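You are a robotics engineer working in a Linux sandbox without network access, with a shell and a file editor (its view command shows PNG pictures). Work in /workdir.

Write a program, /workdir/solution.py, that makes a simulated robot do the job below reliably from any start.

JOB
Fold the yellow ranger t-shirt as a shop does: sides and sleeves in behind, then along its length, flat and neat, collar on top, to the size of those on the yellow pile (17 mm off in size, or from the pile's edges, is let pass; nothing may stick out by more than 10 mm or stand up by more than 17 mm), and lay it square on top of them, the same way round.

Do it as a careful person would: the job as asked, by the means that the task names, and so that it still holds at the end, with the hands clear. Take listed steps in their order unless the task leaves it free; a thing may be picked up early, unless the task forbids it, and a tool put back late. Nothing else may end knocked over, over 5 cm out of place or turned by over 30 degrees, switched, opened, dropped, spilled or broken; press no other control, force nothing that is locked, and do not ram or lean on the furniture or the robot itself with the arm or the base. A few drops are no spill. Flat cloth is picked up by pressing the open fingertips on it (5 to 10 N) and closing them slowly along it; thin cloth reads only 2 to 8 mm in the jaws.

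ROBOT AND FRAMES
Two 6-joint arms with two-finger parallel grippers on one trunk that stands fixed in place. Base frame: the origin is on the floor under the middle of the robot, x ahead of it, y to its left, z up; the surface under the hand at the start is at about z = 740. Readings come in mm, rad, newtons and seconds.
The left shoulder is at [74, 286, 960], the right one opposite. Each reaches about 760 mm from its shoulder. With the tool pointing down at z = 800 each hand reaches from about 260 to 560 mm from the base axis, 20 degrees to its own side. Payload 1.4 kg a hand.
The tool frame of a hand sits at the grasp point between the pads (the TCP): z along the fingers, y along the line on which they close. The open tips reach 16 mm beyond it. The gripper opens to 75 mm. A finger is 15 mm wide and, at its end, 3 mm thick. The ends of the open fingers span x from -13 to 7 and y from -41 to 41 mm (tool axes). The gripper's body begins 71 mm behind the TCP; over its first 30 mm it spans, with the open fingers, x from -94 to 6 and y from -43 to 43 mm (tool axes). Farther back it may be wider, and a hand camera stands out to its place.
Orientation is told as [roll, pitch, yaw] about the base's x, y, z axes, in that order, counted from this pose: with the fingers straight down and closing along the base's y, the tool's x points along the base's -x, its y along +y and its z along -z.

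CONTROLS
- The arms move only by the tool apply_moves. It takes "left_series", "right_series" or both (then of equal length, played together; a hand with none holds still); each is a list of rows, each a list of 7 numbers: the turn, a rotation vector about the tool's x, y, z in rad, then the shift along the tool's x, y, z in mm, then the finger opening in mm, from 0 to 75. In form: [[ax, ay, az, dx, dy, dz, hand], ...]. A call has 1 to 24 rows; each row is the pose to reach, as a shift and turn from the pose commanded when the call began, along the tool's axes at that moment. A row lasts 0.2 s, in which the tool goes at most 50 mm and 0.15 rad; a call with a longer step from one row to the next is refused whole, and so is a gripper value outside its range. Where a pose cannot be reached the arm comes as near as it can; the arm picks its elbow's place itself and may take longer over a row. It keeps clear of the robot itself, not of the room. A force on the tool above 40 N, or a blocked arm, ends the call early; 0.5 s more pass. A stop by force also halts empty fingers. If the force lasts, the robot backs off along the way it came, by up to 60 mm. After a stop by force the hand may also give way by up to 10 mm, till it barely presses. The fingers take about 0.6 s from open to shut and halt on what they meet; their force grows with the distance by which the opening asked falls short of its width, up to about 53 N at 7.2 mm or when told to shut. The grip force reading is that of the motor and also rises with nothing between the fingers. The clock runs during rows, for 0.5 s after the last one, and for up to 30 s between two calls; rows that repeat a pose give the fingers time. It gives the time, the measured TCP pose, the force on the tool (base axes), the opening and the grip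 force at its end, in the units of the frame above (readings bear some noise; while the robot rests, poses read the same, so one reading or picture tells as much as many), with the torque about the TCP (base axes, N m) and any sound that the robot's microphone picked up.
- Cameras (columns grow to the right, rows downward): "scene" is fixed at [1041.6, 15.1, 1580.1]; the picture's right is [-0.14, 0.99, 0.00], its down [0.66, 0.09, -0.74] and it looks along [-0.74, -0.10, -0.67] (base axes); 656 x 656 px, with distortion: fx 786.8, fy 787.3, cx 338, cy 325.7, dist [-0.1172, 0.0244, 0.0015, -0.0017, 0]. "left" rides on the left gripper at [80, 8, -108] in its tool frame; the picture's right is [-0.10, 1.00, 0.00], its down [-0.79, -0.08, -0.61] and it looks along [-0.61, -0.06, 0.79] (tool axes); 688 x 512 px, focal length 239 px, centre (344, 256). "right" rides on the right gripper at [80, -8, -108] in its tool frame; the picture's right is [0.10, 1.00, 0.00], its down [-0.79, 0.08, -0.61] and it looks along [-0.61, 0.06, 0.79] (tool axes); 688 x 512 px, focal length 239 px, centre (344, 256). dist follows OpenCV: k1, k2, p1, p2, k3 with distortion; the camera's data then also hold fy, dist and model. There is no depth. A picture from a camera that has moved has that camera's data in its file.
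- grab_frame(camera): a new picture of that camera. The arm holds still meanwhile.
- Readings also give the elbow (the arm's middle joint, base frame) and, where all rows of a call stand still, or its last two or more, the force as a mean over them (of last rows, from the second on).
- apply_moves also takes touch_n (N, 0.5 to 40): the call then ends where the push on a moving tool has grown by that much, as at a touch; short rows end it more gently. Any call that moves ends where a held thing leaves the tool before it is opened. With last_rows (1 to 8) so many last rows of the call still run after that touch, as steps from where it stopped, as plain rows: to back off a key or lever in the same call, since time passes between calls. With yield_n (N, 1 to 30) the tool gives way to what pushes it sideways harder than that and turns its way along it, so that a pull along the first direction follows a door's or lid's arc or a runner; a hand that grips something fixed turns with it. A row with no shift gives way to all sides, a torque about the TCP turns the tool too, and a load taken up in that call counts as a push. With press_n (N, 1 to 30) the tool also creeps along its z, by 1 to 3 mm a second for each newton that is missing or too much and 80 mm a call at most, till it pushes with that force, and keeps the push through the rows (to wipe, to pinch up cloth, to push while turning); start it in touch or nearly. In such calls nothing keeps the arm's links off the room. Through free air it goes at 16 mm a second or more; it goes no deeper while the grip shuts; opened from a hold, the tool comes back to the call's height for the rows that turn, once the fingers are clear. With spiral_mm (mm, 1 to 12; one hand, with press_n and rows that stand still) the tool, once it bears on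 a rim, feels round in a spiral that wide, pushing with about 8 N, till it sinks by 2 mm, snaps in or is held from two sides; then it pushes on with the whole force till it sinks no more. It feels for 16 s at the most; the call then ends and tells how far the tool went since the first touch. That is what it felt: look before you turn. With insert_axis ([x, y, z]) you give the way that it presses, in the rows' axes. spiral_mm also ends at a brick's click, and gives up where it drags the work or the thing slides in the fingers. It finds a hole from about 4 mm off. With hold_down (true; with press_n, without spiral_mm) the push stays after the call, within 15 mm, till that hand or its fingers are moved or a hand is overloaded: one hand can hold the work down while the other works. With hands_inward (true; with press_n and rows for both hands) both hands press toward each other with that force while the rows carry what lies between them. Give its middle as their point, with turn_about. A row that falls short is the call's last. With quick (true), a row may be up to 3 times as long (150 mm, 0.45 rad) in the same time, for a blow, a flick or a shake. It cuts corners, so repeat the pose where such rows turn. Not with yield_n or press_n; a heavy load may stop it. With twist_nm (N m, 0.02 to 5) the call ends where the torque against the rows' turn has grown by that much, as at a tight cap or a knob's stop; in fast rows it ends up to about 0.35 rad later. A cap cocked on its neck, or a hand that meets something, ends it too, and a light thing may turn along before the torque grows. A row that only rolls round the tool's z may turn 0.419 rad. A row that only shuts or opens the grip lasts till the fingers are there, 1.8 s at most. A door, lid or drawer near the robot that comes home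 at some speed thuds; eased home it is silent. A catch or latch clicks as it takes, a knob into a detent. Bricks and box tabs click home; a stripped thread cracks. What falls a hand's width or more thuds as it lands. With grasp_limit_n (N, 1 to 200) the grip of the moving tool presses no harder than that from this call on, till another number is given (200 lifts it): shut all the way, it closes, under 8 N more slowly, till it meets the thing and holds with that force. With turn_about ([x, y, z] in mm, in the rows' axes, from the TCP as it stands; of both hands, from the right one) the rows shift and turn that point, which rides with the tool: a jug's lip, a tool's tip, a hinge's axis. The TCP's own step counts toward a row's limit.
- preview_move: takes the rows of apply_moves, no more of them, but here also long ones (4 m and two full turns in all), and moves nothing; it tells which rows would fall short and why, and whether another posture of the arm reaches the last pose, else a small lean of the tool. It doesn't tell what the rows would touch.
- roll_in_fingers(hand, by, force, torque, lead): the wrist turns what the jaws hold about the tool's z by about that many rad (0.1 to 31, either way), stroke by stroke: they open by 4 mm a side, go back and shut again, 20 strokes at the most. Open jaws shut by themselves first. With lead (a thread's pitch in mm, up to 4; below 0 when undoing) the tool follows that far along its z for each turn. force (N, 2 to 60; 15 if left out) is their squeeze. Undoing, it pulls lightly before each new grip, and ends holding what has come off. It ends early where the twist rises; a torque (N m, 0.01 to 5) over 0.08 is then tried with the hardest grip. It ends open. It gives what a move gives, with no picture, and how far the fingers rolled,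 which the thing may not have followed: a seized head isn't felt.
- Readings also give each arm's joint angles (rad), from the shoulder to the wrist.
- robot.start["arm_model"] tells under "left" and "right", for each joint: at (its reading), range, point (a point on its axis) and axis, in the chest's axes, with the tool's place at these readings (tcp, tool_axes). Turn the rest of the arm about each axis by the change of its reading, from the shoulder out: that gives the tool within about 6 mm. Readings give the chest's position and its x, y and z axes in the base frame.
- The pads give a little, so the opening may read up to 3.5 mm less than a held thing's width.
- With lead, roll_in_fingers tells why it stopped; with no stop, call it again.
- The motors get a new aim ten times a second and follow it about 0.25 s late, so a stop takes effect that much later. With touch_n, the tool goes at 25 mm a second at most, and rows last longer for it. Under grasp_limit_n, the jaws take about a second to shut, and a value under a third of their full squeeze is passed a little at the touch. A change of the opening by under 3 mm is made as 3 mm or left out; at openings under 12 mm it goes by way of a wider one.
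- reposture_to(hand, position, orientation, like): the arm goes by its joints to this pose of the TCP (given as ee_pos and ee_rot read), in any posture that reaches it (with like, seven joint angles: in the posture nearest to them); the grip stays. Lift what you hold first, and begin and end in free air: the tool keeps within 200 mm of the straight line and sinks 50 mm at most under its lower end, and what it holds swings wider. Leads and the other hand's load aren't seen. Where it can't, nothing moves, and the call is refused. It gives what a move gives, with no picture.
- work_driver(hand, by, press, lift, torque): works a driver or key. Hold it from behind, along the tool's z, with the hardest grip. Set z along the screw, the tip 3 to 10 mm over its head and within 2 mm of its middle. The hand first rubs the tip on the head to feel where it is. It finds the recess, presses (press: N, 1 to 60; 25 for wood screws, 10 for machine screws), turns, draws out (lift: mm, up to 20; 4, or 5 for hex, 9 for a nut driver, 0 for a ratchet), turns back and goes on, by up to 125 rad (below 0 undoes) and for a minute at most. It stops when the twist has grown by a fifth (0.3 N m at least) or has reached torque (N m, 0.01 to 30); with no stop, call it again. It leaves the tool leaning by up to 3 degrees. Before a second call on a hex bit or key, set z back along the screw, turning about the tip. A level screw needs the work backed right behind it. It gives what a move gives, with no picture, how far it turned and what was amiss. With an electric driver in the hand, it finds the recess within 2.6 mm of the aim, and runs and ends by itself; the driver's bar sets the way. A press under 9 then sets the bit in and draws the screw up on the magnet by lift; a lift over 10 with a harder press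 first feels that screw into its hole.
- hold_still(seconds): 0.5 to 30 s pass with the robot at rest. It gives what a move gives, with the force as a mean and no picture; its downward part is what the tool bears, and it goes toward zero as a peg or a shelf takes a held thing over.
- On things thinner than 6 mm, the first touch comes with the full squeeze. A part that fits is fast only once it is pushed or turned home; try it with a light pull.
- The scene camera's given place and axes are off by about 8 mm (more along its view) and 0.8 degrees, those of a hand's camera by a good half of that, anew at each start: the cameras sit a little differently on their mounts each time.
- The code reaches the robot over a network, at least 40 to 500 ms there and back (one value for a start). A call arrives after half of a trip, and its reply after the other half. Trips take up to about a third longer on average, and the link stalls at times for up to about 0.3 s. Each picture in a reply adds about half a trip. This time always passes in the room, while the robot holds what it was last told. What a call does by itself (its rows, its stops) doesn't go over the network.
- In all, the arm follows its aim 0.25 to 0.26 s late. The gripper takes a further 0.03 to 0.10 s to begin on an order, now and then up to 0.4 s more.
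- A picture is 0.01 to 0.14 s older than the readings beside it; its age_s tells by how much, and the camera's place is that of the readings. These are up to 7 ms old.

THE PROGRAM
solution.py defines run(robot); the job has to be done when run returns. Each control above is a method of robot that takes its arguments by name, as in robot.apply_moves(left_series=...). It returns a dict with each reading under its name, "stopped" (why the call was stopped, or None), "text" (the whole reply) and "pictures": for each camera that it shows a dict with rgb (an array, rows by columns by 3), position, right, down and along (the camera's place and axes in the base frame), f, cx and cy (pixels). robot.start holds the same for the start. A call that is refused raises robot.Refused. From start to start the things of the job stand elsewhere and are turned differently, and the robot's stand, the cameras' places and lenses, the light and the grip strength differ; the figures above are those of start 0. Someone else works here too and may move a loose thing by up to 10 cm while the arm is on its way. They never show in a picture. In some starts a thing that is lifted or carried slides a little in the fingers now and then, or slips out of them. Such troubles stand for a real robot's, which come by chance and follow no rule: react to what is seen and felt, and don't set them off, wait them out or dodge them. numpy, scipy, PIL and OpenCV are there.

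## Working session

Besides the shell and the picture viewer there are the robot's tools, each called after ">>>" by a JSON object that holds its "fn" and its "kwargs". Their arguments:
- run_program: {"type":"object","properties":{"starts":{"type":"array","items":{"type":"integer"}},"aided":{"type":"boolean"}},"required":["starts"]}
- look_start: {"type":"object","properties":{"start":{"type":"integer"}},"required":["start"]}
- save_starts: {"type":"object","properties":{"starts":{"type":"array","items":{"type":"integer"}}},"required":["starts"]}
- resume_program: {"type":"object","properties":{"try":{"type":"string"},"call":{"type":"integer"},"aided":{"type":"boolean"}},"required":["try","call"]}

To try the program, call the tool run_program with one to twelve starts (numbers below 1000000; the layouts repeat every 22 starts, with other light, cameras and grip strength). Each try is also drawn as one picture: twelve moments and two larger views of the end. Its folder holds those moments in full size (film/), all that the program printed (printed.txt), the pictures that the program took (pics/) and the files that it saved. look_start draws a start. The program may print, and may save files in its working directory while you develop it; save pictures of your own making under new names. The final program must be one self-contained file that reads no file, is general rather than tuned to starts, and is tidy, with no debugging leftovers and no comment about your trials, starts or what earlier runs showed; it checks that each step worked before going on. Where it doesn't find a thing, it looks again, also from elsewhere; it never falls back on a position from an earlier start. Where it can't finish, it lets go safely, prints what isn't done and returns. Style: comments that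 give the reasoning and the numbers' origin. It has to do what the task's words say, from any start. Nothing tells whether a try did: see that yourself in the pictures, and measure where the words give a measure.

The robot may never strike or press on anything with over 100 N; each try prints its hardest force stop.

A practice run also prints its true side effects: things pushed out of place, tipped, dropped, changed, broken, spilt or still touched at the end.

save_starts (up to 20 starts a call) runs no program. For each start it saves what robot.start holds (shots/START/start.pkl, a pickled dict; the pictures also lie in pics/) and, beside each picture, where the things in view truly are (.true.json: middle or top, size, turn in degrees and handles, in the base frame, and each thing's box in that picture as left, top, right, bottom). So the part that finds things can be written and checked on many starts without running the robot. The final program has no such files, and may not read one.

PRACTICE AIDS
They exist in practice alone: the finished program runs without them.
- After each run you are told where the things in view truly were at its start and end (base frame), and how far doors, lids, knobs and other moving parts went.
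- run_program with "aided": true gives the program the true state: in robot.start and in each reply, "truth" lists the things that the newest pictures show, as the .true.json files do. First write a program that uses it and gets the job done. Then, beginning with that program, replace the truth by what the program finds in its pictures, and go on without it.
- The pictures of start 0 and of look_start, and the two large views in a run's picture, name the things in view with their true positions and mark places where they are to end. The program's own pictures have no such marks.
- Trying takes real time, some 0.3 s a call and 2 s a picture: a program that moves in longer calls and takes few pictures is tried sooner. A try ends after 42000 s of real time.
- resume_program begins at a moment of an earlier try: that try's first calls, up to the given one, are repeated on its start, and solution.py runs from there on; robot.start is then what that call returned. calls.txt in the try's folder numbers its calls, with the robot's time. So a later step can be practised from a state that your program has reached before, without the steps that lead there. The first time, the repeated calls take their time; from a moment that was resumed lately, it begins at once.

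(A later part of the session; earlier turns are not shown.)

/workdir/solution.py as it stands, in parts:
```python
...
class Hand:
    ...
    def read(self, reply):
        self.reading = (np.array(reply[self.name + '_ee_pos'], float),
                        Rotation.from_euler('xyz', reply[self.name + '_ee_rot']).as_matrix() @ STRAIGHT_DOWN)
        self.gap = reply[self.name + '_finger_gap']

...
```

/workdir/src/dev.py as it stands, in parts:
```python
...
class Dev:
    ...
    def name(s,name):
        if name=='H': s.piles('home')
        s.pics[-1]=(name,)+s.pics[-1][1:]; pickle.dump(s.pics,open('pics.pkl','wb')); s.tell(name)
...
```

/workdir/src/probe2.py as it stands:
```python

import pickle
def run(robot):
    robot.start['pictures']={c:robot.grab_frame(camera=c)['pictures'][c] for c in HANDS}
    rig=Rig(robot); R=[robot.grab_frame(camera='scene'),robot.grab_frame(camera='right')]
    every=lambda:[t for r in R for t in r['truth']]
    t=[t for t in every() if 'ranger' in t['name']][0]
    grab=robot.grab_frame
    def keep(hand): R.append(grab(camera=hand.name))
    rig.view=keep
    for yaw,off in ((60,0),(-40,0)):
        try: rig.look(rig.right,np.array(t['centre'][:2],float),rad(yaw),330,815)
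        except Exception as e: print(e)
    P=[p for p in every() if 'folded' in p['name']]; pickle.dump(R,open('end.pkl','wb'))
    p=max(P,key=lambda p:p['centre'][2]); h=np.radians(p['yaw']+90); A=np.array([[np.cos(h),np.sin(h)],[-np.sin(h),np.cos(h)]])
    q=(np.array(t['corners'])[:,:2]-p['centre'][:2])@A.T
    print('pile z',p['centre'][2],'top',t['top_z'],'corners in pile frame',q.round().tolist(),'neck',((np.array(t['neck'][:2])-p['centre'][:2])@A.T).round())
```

>>> {"fn": "run_program", "kwargs": {"starts": [8669,8697,8712,8738,8764,8789,8815,8840,8864,8885,8897,8915]}}

```text
start 8669: the program ran to its end; ended at 279 s after 177 calls; force stops 0; side effects: none; picture: runs/067_start8669/film.png
truly, at the start (base frame, mm): yellow ranger t-shirt middle [494.0, -44.0, 742.0], its own corners (two of the hem, then the upper outer ends) [[234.0, 72.0, 742.0], [301.0, -254.0, 742.0], [657.0, -268.0, 743.0], [555.0, 226.0, 743.0]], the middle of its top edge [693.0, -3.0, 742.0], 100% lying open; folded yellow t-shirt middle [363.0, -487.0, 792.0], turned -61.0 degrees; folded yellow t-shirt middle [372.0, -488.0, 771.0], turned -60.0 degrees; folded yellow t-shirt middle [365.0, -487.0, 750.0], turned -62.0 degrees
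truly, at the end (base frame, mm): yellow ranger t-shirt middle [354.0, -490.0, 814.0], its own corners (two of the hem, then the upper outer ends) [[419.0, -424.0, 807.0], [427.0, -486.0, 811.0], [357.0, -518.0, 813.0], [410.0, -509.0, 819.0]], the middle of its top edge [460.0, -427.0, 804.0], 29% lying open; folded yellow t-shirt middle [374.0, -482.0, 792.0], turned -62.0 degrees; folded yellow t-shirt middle [382.0, -481.0, 771.0], turned -62.0 degrees; folded yellow t-shirt middle [376.0, -483.0, 750.0], turned -64.0 degrees
The shirt lies folded on the pile.

start 8697: the program ran to its end; ended at 282 s after 170 calls; force stops 0; side effects: none; picture: runs/067_start8697/film.png
truly, at the start (base frame, mm): yellow ranger t-shirt middle [519.0, -52.0, 742.0], its own corners (two of the hem, then the upper outer ends) [[252.0, 50.0, 742.0], [338.0, -272.0, 742.0], [694.0, -266.0, 743.0], [565.0, 222.0, 743.0]], the middle of its top edge [715.0, 0.0, 742.0], 100% lying open; folded yellow t-shirt middle [412.0, -484.0, 792.0], turned -102.0 degrees; folded yellow t-shirt middle [421.0, -495.0, 771.0], turned -101.0 degrees; folded yellow t-shirt middle [416.0, -487.0, 750.0], turned -103.0 degrees
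truly, at the end (base frame, mm): yellow ranger t-shirt middle [400.0, -486.0, 813.0], its own corners (two of the hem, then the upper outer ends) [[480.0, -461.0, 807.0], [452.0, -534.0, 814.0], [456.0, -457.0, 811.0], [439.0, -532.0, 824.0]], the middle of its top edge [518.0, -515.0, 804.0], 30% lying open; folded yellow t-shirt middle [418.0, -487.0, 792.0], turned -104.0 degrees; folded yellow t-shirt middle [427.0, -495.0, 771.0], turned -103.0 degrees; folded yellow t-shirt middle [421.0, -492.0, 750.0], turned -104.0 degrees
The shirt lies folded on the pile.

start 8712: the program ran to its end; ended at 254 s after 170 calls; force stops 0; side effects: none; picture: runs/067_start8712/film.png
truly, at the start (base frame, mm): yellow ranger t-shirt middle [431.0, -85.0, 742.0], its own corners (two of the hem, then the upper outer ends) [[186.0, 62.0, 742.0], [214.0, -270.0, 742.0], [566.0, -327.0, 743.0], [524.0, 176.0, 743.0]], the middle of its top edge [633.0, -68.0, 742.0], 100% lying open; folded yellow t-shirt middle [354.0, -588.0, 792.0], turned -120.0 degrees; folded yellow t-shirt middle [359.0, -590.0, 771.0], turned -119.0 degrees; folded yellow t-shirt middle [356.0, -583.0, 750.0], turned -122.0 degrees
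truly, at the end (base frame, mm): yellow ranger t-shirt middle [333.0, -578.0, 813.0], its own corners (two of the hem, then the upper outer ends) [[420.0, -608.0, 810.0], [374.0, -643.0, 810.0], [362.0, -578.0, 807.0], [334.0, -636.0, 820.0]], the middle of its top edge [425.0, -648.0, 804.0], 29% lying open; folded yellow t-shirt middle [342.0, -581.0, 792.0], turned -122.0 degrees; folded yellow t-shirt middle [348.0, -582.0, 771.0], turned -121.0 degrees; folded yellow t-shirt middle [344.0, -578.0, 750.0], turned -122.0 degrees
The shirt lies folded on the pile.

start 8738: the program ran to its end; ended at 267 s after 170 calls; force stops 0; side effects: none; picture: runs/067_start8738/film.png
truly, at the start (base frame, mm): yellow ranger t-shirt middle [421.0, -91.0, 742.0], its own corners (two of the hem, then the upper outer ends) [[186.0, 70.0, 742.0], [193.0, -263.0, 742.0], [541.0, -341.0, 743.0], [530.0, 164.0, 743.0]], the middle of its top edge [624.0, -87.0, 742.0], 100% lying open; folded yellow t-shirt middle [298.0, -412.0, 792.0], turned -92.0 degrees; folded yellow t-shirt middle [308.0, -415.0, 771.0], turned -91.0 degrees; folded yellow t-shirt middle [302.0, -411.0, 750.0], turned -94.0 degrees
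truly, at the end (base frame, mm): yellow ranger t-shirt middle [287.0, -412.0, 812.0], its own corners (two of the hem, then the upper outer ends) [[365.0, -375.0, 807.0], [339.0, -466.0, 812.0], [344.0, -376.0, 810.0], [331.0, -465.0, 818.0]], the middle of its top edge [409.0, -422.0, 804.0], 30% lying open; folded yellow t-shirt middle [302.0, -415.0, 792.0], turned -94.0 degrees; folded yellow t-shirt middle [312.0, -419.0, 771.0], turned -93.0 degrees; folded yellow t-shirt middle [305.0, -418.0, 750.0], turned -95.0 degrees
The shirt lies folded on the pile.

start 8764: the program ran to its end; ended at 239 s after 170 calls; force stops 0; side effects: none; picture: runs/067_start8764/film.png
truly, at the start (base frame, mm): yellow ranger t-shirt middle [492.0, 52.0, 742.0], its own corners (two of the hem, then the upper outer ends) [[241.0, 187.0, 742.0], [284.0, -144.0, 742.0], [639.0, -184.0, 743.0], [573.0, 317.0, 743.0]], the middle of its top edge [693.0, 78.0, 742.0], 100% lying open; folded yellow t-shirt middle [352.0, -470.0, 792.0], turned -85.0 degrees; folded yellow t-shirt middle [364.0, -466.0, 771.0], turned -84.0 degrees; folded yellow t-shirt middle [358.0, -464.0, 750.0], turned -86.0 degrees
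truly, at the end (base frame, mm): yellow ranger t-shirt middle [340.0, -474.0, 813.0], its own corners (two of the hem, then the upper outer ends) [[412.0, -427.0, 808.0], [407.0, -506.0, 812.0], [383.0, -434.0, 811.0], [390.0, -523.0, 817.0]], the middle of its top edge [458.0, -451.0, 804.0], 30% lying open; folded yellow t-shirt middle [365.0, -470.0, 771.0], turned -85.0 degrees; folded yellow t-shirt middle [358.0, -470.0, 750.0], turned -87.0 degrees
The shirt lies folded on the pile.

start 8789: the program ran to its end; ended at 285 s after 170 calls; force stops 0; side effects: none; picture: runs/067_start8789/film.png
truly, at the start (base frame, mm): yellow ranger t-shirt middle [512.0, 94.0, 742.0], its own corners (two of the hem, then the upper outer ends) [[244.0, 191.0, 742.0], [334.0, -129.0, 742.0], [691.0, -118.0, 743.0], [554.0, 367.0, 743.0]], the middle of its top edge [707.0, 148.0, 742.0], 100% lying open; folded yellow t-shirt middle [376.0, -346.0, 792.0], turned -101.0 degrees; folded yellow t-shirt middle [385.0, -357.0, 771.0], turned -100.0 degrees; folded yellow t-shirt middle [380.0, -349.0, 750.0], turned -102.0 degrees
truly, at the end (base frame, mm): yellow ranger t-shirt middle [363.0, -341.0, 813.0], its own corners (two of the hem, then the upper outer ends) [[451.0, -324.0, 804.0], [420.0, -394.0, 815.0], [408.0, -297.0, 812.0], [390.0, -405.0, 816.0]], the middle of its top edge [484.0, -355.0, 804.0], 29% lying open; folded yellow t-shirt middle [378.0, -348.0, 792.0], turned -102.0 degrees; folded yellow t-shirt middle [387.0, -358.0, 771.0], turned -100.0 degrees; folded yellow t-shirt middle [381.0, -354.0, 750.0], turned -103.0 degrees
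The shirt lies folded on the pile.

start 8815: the program ran to its end; ended at 289 s after 177 calls; force stops 0; side effects: none; picture: runs/067_start8815/film.png
truly, at the start (base frame, mm): yellow ranger t-shirt middle [418.0, -136.0, 742.0], its own corners (two of the hem, then the upper outer ends) [[179.0, 20.0, 742.0], [194.0, -313.0, 742.0], [544.0, -383.0, 743.0], [521.0, 122.0, 743.0]], the middle of its top edge [621.0, -127.0, 742.0], 100% lying open; folded yellow t-shirt middle [389.0, -618.0, 792.0], turned -71.0 degrees; folded yellow t-shirt middle [400.0, -617.0, 771.0], turned -70.0 degrees; folded yellow t-shirt middle [393.0, -612.0, 750.0], turned -72.0 degrees
truly, at the end (base frame, mm): yellow ranger t-shirt middle [387.0, -613.0, 813.0], its own corners (two of the hem, then the upper outer ends) [[442.0, -556.0, 812.0], [472.0, -647.0, 813.0], [426.0, -568.0, 810.0], [453.0, -630.0, 815.0]], the middle of its top edge [492.0, -553.0, 804.0], 31% lying open; folded yellow t-shirt middle [407.0, -601.0, 771.0], turned -70.0 degrees; folded yellow t-shirt middle [398.0, -595.0, 750.0], turned -71.0 degrees
The shirt lies folded on the pile.

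start 8840: the program ran to its end; ended at 240 s after 170 calls; force stops 0; side effects: none; picture: runs/067_start8840/film.png
truly, at the start (base frame, mm): yellow ranger t-shirt middle [442.0, 7.0, 742.0], its own corners (two of the hem, then the upper outer ends) [[173.0, 102.0, 742.0], [266.0, -218.0, 742.0], [622.0, -204.0, 743.0], [482.0, 281.0, 743.0]], the middle of its top edge [637.0, 63.0, 742.0], 100% lying open; folded yellow t-shirt middle [343.0, -402.0, 792.0], turned -79.0 degrees; folded yellow t-shirt middle [354.0, -396.0, 771.0], turned -78.0 degrees; folded yellow t-shirt middle [348.0, -392.0, 750.0], turned -80.0 degrees
truly, at the end (base frame, mm): yellow ranger t-shirt middle [329.0, -405.0, 812.0], its own corners (two of the hem, then the upper outer ends) [[391.0, -358.0, 808.0], [391.0, -428.0, 812.0], [374.0, -365.0, 807.0], [382.0, -442.0, 818.0]], the middle of its top edge [450.0, -374.0, 804.0], 31% lying open
The shirt lies folded on the pile.

start 8864: the program ran to its end; ended at 294 s after 182 calls; force stops 0; side effects: none; picture: runs/067_start8864/film.png
truly, at the start (base frame, mm): yellow ranger t-shirt middle [492.0, -115.0, 742.0], its own corners (two of the hem, then the upper outer ends) [[210.0, -67.0, 742.0], [356.0, -366.0, 742.0], [705.0, -292.0, 743.0], [485.0, 162.0, 743.0]], the middle of its top edge [674.0, -27.0, 742.0], 100% lying open; folded yellow t-shirt middle [494.0, -552.0, 792.0], turned -103.0 degrees; folded yellow t-shirt middle [503.0, -563.0, 771.0], turned -102.0 degrees; folded yellow t-shirt middle [498.0, -554.0, 750.0], turned -105.0 degrees
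truly, at the end (base frame, mm): yellow ranger t-shirt middle [473.0, -546.0, 812.0], its own corners (two of the hem, then the upper outer ends) [[551.0, -541.0, 811.0], [526.0, -613.0, 813.0], [518.0, -530.0, 809.0], [498.0, -610.0, 816.0]], the middle of its top edge [585.0, -586.0, 804.0], 30% lying open; folded yellow t-shirt middle [489.0, -552.0, 792.0], turned -105.0 degrees; folded yellow t-shirt middle [499.0, -557.0, 771.0], turned -105.0 degrees; folded yellow t-shirt middle [493.0, -554.0, 750.0], turned -105.0 degrees
The shirt lies folded on the pile.

start 8885: the program ran to its end; ended at 369 s after 198 calls; force stops 0; side effects: none; picture: runs/067_start8885/film.png
truly, at the start (base frame, mm): yellow ranger t-shirt middle [541.0, -52.0, 742.0], its own corners (two of the hem, then the upper outer ends) [[324.0, 134.0, 742.0], [296.0, -198.0, 742.0], [634.0, -313.0, 743.0], [676.0, 190.0, 743.0]], the middle of its top edge [743.0, -69.0, 742.0], 100% lying open; folded yellow t-shirt middle [500.0, -491.0, 792.0], turned -122.0 degrees; folded yellow t-shirt middle [505.0, -494.0, 771.0], turned -121.0 degrees; folded yellow t-shirt middle [503.0, -487.0, 750.0], turned -123.0 degrees
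truly, at the end (base frame, mm): yellow ranger t-shirt middle [477.0, -467.0, 814.0], its own corners (two of the hem, then the upper outer ends) [[538.0, -489.0, 811.0], [524.0, -519.0, 809.0], [541.0, -463.0, 823.0], [507.0, -431.0, 811.0]], the middle of its top edge [578.0, -531.0, 804.0], 29% lying open; folded yellow t-shirt middle [486.0, -475.0, 792.0], turned -122.0 degrees; folded yellow t-shirt middle [493.0, -476.0, 771.0], turned -121.0 degrees; folded yellow t-shirt middle [490.0, -466.0, 750.0], turned -118.0 degrees
The shirt lies folded on the pile.

start 8897: the program ran to its end; ended at 279 s after 171 calls; force stops 0; side effects: none; picture: runs/067_start8897/film.png
truly, at the start (base frame, mm): yellow ranger t-shirt middle [489.0, -21.0, 742.0], its own corners (two of the hem, then the upper outer ends) [[314.0, 205.0, 742.0], [220.0, -115.0, 742.0], [527.0, -295.0, 743.0], [671.0, 188.0, 743.0]], the middle of its top edge [683.0, -79.0, 742.0], 100% lying open; folded yellow t-shirt middle [500.0, -496.0, 792.0], turned -112.0 degrees; folded yellow t-shirt middle [507.0, -500.0, 771.0], turned -111.0 degrees; folded yellow t-shirt middle [503.0, -491.0, 750.0], turned -114.0 degrees
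truly, at the end (base frame, mm): yellow ranger t-shirt middle [480.0, -478.0, 813.0], its own corners (two of the hem, then the upper outer ends) [[563.0, -473.0, 811.0], [545.0, -543.0, 808.0], [538.0, -445.0, 817.0], [501.0, -530.0, 810.0]], the middle of its top edge [587.0, -529.0, 804.0], 29% lying open; folded yellow t-shirt middle [492.0, -483.0, 792.0], turned -114.0 degrees; folded yellow t-shirt middle [499.0, -484.0, 771.0], turned -113.0 degrees; folded yellow t-shirt middle [494.0, -481.0, 750.0], turned -112.0 degrees
The shirt lies folded on the pile.

start 8915: the program ran to its end; ended at 268 s after 186 calls; force stops 0; side effects: none; picture: runs/067_start8915/film.png
truly, at the start (base frame, mm): yellow ranger t-shirt middle [450.0, -26.0, 742.0], its own corners (two of the hem, then the upper outer ends) [[257.0, 183.0, 742.0], [190.0, -143.0, 742.0], [512.0, -297.0, 743.0], [613.0, 198.0, 743.0]], the middle of its top edge [649.0, -67.0, 742.0], 100% lying open; folded yellow t-shirt middle [331.0, -508.0, 792.0], turned -75.0 degrees; folded yellow t-shirt middle [342.0, -505.0, 771.0], turned -74.0 degrees; folded yellow t-shirt middle [335.0, -499.0, 750.0], turned -77.0 degrees
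truly, at the end (base frame, mm): yellow ranger t-shirt middle [325.0, -512.0, 813.0], its own corners (two of the hem, then the upper outer ends) [[374.0, -467.0, 813.0], [394.0, -523.0, 809.0], [359.0, -465.0, 818.0], [384.0, -513.0, 808.0]], the middle of its top edge [447.0, -488.0, 804.0], 31% lying open; folded yellow t-shirt middle [339.0, -509.0, 792.0], turned -75.0 degrees; folded yellow t-shirt middle [349.0, -501.0, 771.0], turned -75.0 degrees; folded yellow t-shirt middle [341.0, -499.0, 750.0], turned -77.0 degrees
The shirt lies folded on the pile.
```

```bash
cd /workdir; cmp solution.py src/final_067.py && echo final-in-place
sed -i 's/o=S.Oblong(P\[near\],N\[near\],r.angle); o=S.Oblong(P\[near\],N\[near\],S.bearing(o.middle.origin-pr))/o=S.Oblong(P[near],N[near],(r.angle+np.pi\/4)%(np.pi\/2)-np.pi\/4)/' dev/fin.py; OMP_NUM_THREADS=1 python3 dev/fin.py 067
python3 - <<'E'
import numpy as np
D={8669:([354,-490],[460,-427],(374,-482,-62)),8697:([400,-486],[518,-515],(418,-487,-104)),8712:([333,-578],[425,-648],(342,-581,-122)),8738:([287,-412],[409,-422],(302,-415,-94)),8789:([363,-341],[484,-355],(378,-348,-102)),8864:([473,-546],[585,-586],(489,-552,-105)),8885:([477,-467],[578,-531],(486,-475,-122)),8897:([480,-478],[587,-529],(492,-483,-114)),8915:([325,-512],[447,-488],(339,-509,-75))}
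for s,(c,n,p) in D.items():
    h=np.radians(p[2]+90); A=np.array([[np.cos(h),np.sin(h)],[-np.sin(h),np.cos(h)]]); print(s,'middle',(A@(np.array(c)-p[:2])).round(),'neck',(A@(np.array(n)-p[:2])).round())
E
```

```text
final-in-place
8669 ext 236 x 193 w 188 miss 0.9 rrrrlrrlrlrlrlrrrrlrrr
8697 ext 237 x 202 w 198 miss 0.9 rrrrlrrlrlrlrlrrrrlrr
8712 ext 228 x 196 w 193 miss 4.5 rrrrlrrlrlrlrlrrrrlrr
8738 ext 240 x 195 w 191 miss 1.0 rrrrlrrlrlrlrlrrrrlrr
8764 ext 236 x 201 w 195 miss 1.7 rrrrlrrlrlrlrlrrrrlrr
8789 ext 230 x 192 w 189 miss 1.4 rrrrlrrlrlrlrlrrrrlrr
8815 ext 240 x 214 w 210 miss 0.9 rrrrlrrlrlrlrlrrrrlrrr
8840 ext 240 x 197 w 193 miss 1.2 rrrrlrrlrlrlrlrrrrlrr
8864 ext 235 x 196 w 190 miss 16.0 rrrrlrrlrlrlrlrrrrrlrr
8885 ext 240 x 192 w 184 miss 1.5 rlrlrrlrrrlrlrlrlrrrrlrr
8897 ext 237 x 193 w 189 miss 1.1 rlrlrrrlrlrlrlrrrrlrr
8915 ext 241 x 210 w 204 miss 0.9 rlrlrrrlrllrlrlrrrrlrrr
8669 middle [-21.   2.] neck [102.   8.]
8697 middle [-18.  -3.] neck [104.  -3.]
8712 middle [-9. -2.] neck [106. -13.]
8738 middle [-15.   2.] neck [107.   0.]
8789 middle [-16.   4.] neck [105.  15.]
8864 middle [-17.   2.] neck [102.  -8.]
8885 middle [-12.   2.] neck [108.   1.]
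8897 middle [-13.  -0.] neck [105.  -3.]
8915 middle [-14.   1.] neck [110.  -8.]
```

View /workdir/dev/m.png

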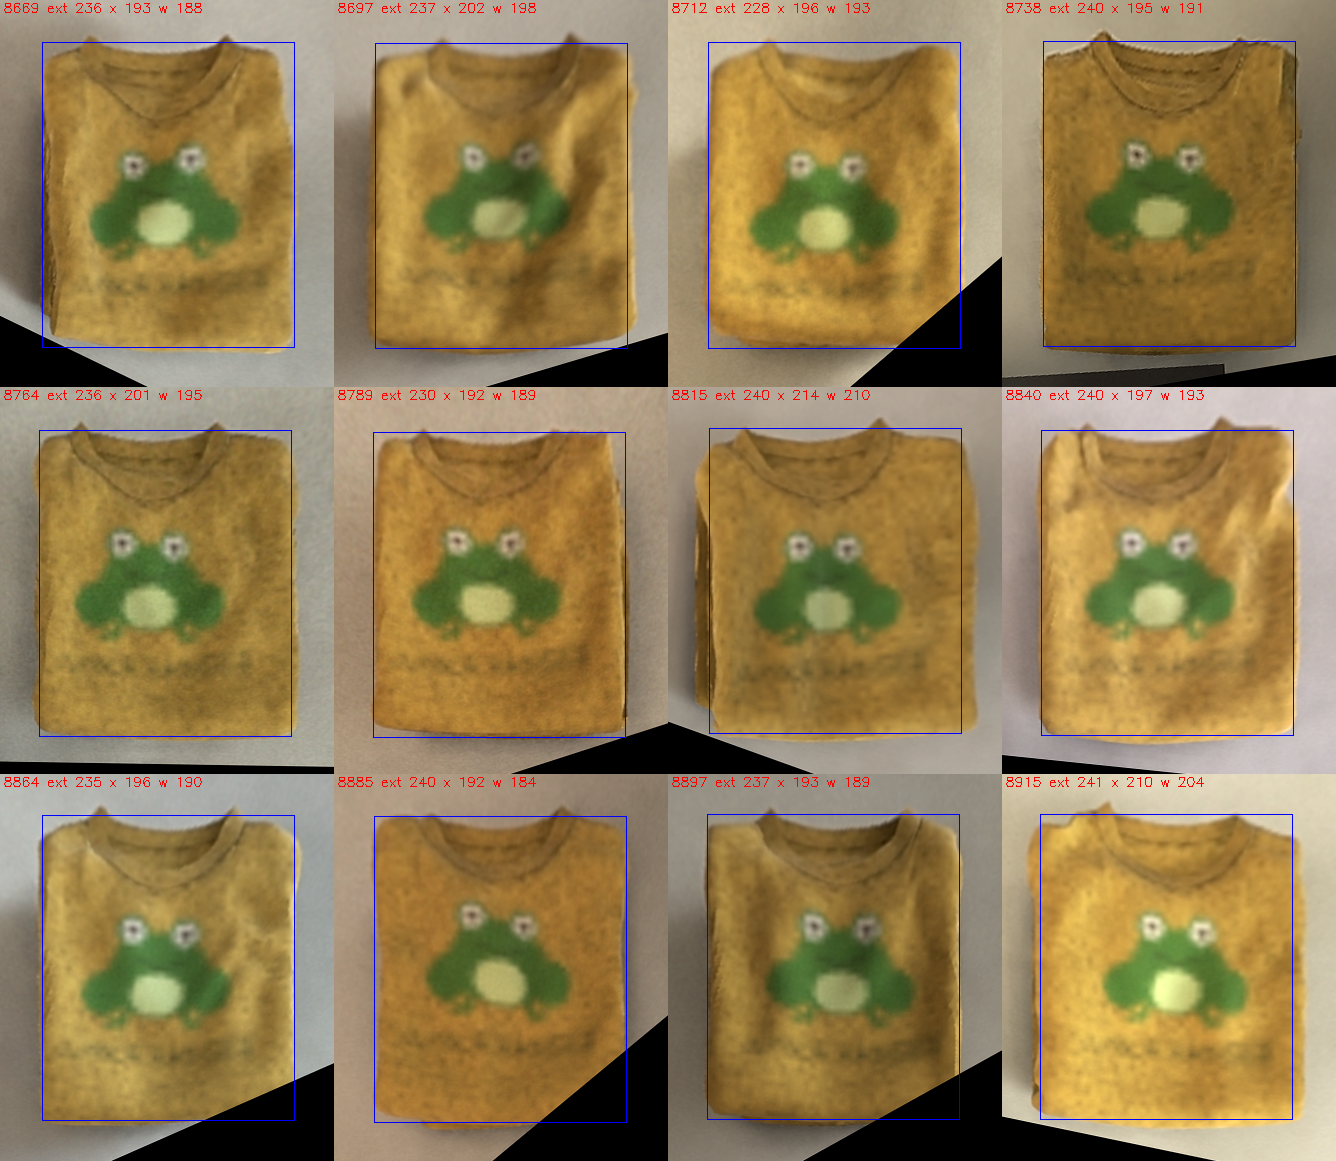

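```bash
cd /workdir; cat src/final_067.py src/probe2.py > solution.py; python3 -c "import solution"; tail -qn1 runs/067_start8815/calls.txt runs/067_start8915/calls.txt
```

```text
177 289.3 s reposture_to
186 268.4 s reposture_to
```

>>> {"fn": "resume_program", "kwargs": {"try": "067_start8915", "call": 186, "aided": true}}

```text
start 8915: the program ran to its end; ended at 272 s after 8 calls; force stops 0; side effects: none; picture: runs/068_start8915/film.png
truly, at the start (base frame, mm): yellow ranger t-shirt middle [450.0, -26.0, 742.0], its own corners (two of the hem, then the upper outer ends) [[257.0, 183.0, 742.0], [190.0, -143.0, 742.0], [512.0, -297.0, 743.0], [613.0, 198.0, 743.0]], the middle of its top edge [649.0, -67.0, 742.0], 100% lying open; folded yellow t-shirt middle [331.0, -508.0, 792.0], turned -75.0 degrees; folded yellow t-shirt middle [342.0, -505.0, 771.0], turned -74.0 degrees; folded yellow t-shirt middle [335.0, -499.0, 750.0], turned -77.0 degrees
truly, at the end (base frame, mm): yellow ranger t-shirt middle [325.0, -512.0, 813.0], its own corners (two of the hem, then the upper outer ends) [[374.0, -467.0, 813.0], [394.0, -523.0, 809.0], [359.0, -465.0, 818.0], [384.0, -513.0, 808.0]], the middle of its top edge [447.0, -488.0, 804.0], 31% lying open; folded yellow t-shirt middle [339.0, -509.0, 792.0], turned -75.0 degrees; folded yellow t-shirt middle [349.0, -501.0, 771.0], turned -75.0 degrees; folded yellow t-shirt middle [341.0, -499.0, 750.0], turned -77.0 degrees
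pile z 792.0 top 834.0 corners in pile frame [[-116.0, -99.0], [96.0, -104.0], [98.0, 98.0], [-114.0, 89.0]] neck [110.  -8.]
```

>>> {"fn": "resume_program", "kwargs": {"try": "067_start8815", "call": 177, "aided": true}}

```text
start 8815: the program ran to its end; ended at 294 s after 8 calls; force stops 0; side effects: none; picture: runs/069_start8815/film.png
truly, at the start (base frame, mm): yellow ranger t-shirt middle [418.0, -136.0, 742.0], its own corners (two of the hem, then the upper outer ends) [[179.0, 20.0, 742.0], [194.0, -313.0, 742.0], [544.0, -383.0, 743.0], [521.0, 122.0, 743.0]], the middle of its top edge [621.0, -127.0, 742.0], 100% lying open; folded yellow t-shirt middle [389.0, -618.0, 792.0], turned -71.0 degrees; folded yellow t-shirt middle [400.0, -617.0, 771.0], turned -70.0 degrees; folded yellow t-shirt middle [393.0, -612.0, 750.0], turned -72.0 degrees
truly, at the end (base frame, mm): yellow ranger t-shirt middle [387.0, -613.0, 813.0], its own corners (two of the hem, then the upper outer ends) [[442.0, -556.0, 812.0], [472.0, -647.0, 813.0], [426.0, -568.0, 810.0], [453.0, -630.0, 815.0]], the middle of its top edge [492.0, -553.0, 804.0], 31% lying open; folded yellow t-shirt middle [399.0, -608.0, 792.0], turned -67.0 degrees; folded yellow t-shirt middle [407.0, -601.0, 771.0], turned -70.0 degrees; folded yellow t-shirt middle [398.0, -595.0, 750.0], turned -71.0 degrees
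pile z 792.0 top 831.0 corners in pile frame [[-114.0, -97.0], [99.0, -92.0], [102.0, 92.0], [-117.0, 91.0]] neck [107.  14.]
```

```bash
cd /workdir; cp src/final_067.py solution.py; cmp solution.py runs/067_start8915/solution.py && echo final-restored
```

```text
final-restored
```

```bash
cd /workdir; cmp solution.py runs/067_start8669/solution.py && echo "identical to the tested file"; head -22 solution.py; echo ---; grep -n -i "open(\|pickle\|truth\|#dev\|VARS\|[^A-Z_]D\.\|trial\|earlier run\|debug\|start [0-9]\|layout" solution.py; echo ---; grep -n "print(" solution.py; python3 - <<'E'
import ast,re
s=open('/workdir/solution.py').read(); t=ast.parse(s)
print('unused:',[n.name for n in ast.walk(t) if isinstance(n,(ast.FunctionDef,ast.ClassDef)) and not n.name.startswith('__') and n.name!='run' and len(re.findall(r'\b'+n.name+r'\b',s))<2])
E
for s in 8864 8885 8915 8897; do echo $s $(awk '{printf "%s", substr($4,1,1)}' runs/067_start$s/calls.txt); done; echo 8840 $(awk '{printf "%s", substr($4,1,1)}' runs/067_start8840/calls.txt)
```

```text
identical to the tested file
"""Fold a spread t-shirt as a shop does and lay it on the pile of its kind.

1. Both hand cameras find the shirt, whose known outline also calibrates the soft arms.
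2. The shirt is lifted by one fold line and laid on its face: the first side is in.
3. The other side and its sleeve are folded over the back.
4. The strip is slid round, and the shoulders are laid over onto the hem: collar on top.
5. The packet is stroked smooth, carried to the pile, laid down from its fold on and patted flat.
A pile that only one hand reaches is pushed nearer for step 5, and back afterwards.
"""
import re
from itertools import combinations, product, takewhile

import cv2
import numpy as np
from scipy import ndimage
from scipy.optimize import least_squares
from scipy.spatial import cKDTree
from scipy.spatial.transform import Rotation
from scipy.stats import theilslopes

# Lengths are mm and angles rad, in the base frame. A place on the shirt is
# (a, b): a from the hem toward the collar, b to the left of the middle line.
---
---
1337:            print('Trying again: %s.' % slip)
1347:            print('Not done: %s. Reason: %s.' % (', '.join(name for _, name in steps[i:]), trouble))
1370:        print('The shirt lies folded on the pile.')
unused: []
8864 rrgrrgrgrgrgrrgrgrgrrgrgaaaaaaraaaaaaaaarragrrgaaaaagaaaaaaaarragrraaaaarragrrggaaaaaaggaaarragrragrraaaaaarragrragrgraaaargrgaaaaaaraaargaaaaaarargaaaaaaraaaaaaaaraaaraarragraaaargr
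8885 rrgrrgrgrgrgrrgrgrgrrgrrgaaaaaaraaaaaaaaarragrraaaaagaaaaagaaaaaaaaarragrrgaaaaagaaaaaaaarragrraaaaarragrrggaaaaaaggaaarragrragrraaaaaarragrragrgraaaargrgaaaaaarargaaaaaaraaaaaaaaraaaraarragraaaargr
8915 rrgrrgrgrgrgrrgrgrgrrgrgaaaaaaraaaaaaaaarragrrgaaaaagaaaaaaaarragrraaaaarragrrggaaaaaaagaaaaaaaggaaarragrragrraaaaaarragrragrgraaaargrgaaaaaarargaaaaaaraaaaaaaaraaaraarragraaaargraaaargr
8897 rrgrrgrgrgrgrrgrgrgrrgrrgaaaaaaraaaaaaaaarragrrgaaaaagaaaaaaaarragrraaaaarragrrggaaaaaaggaaarragrragrraaaaaarragrragrgraaaargrgaaaaaarargaaaaaaraaaaaaaaraaaraarragraaaargr
8840 rrgrrgrgrgrgrrgrgrgrrgrgaaaaaaraaaaaaaaarragrrgaaaaagaaaaaaaarragrraaaaarragrrggaaaaaaggaaarragrragrraaaaaarragrragrgraaaargrgaaaaaarargaaaaaaraaaaaaaaraaaraarragraaaargr
```

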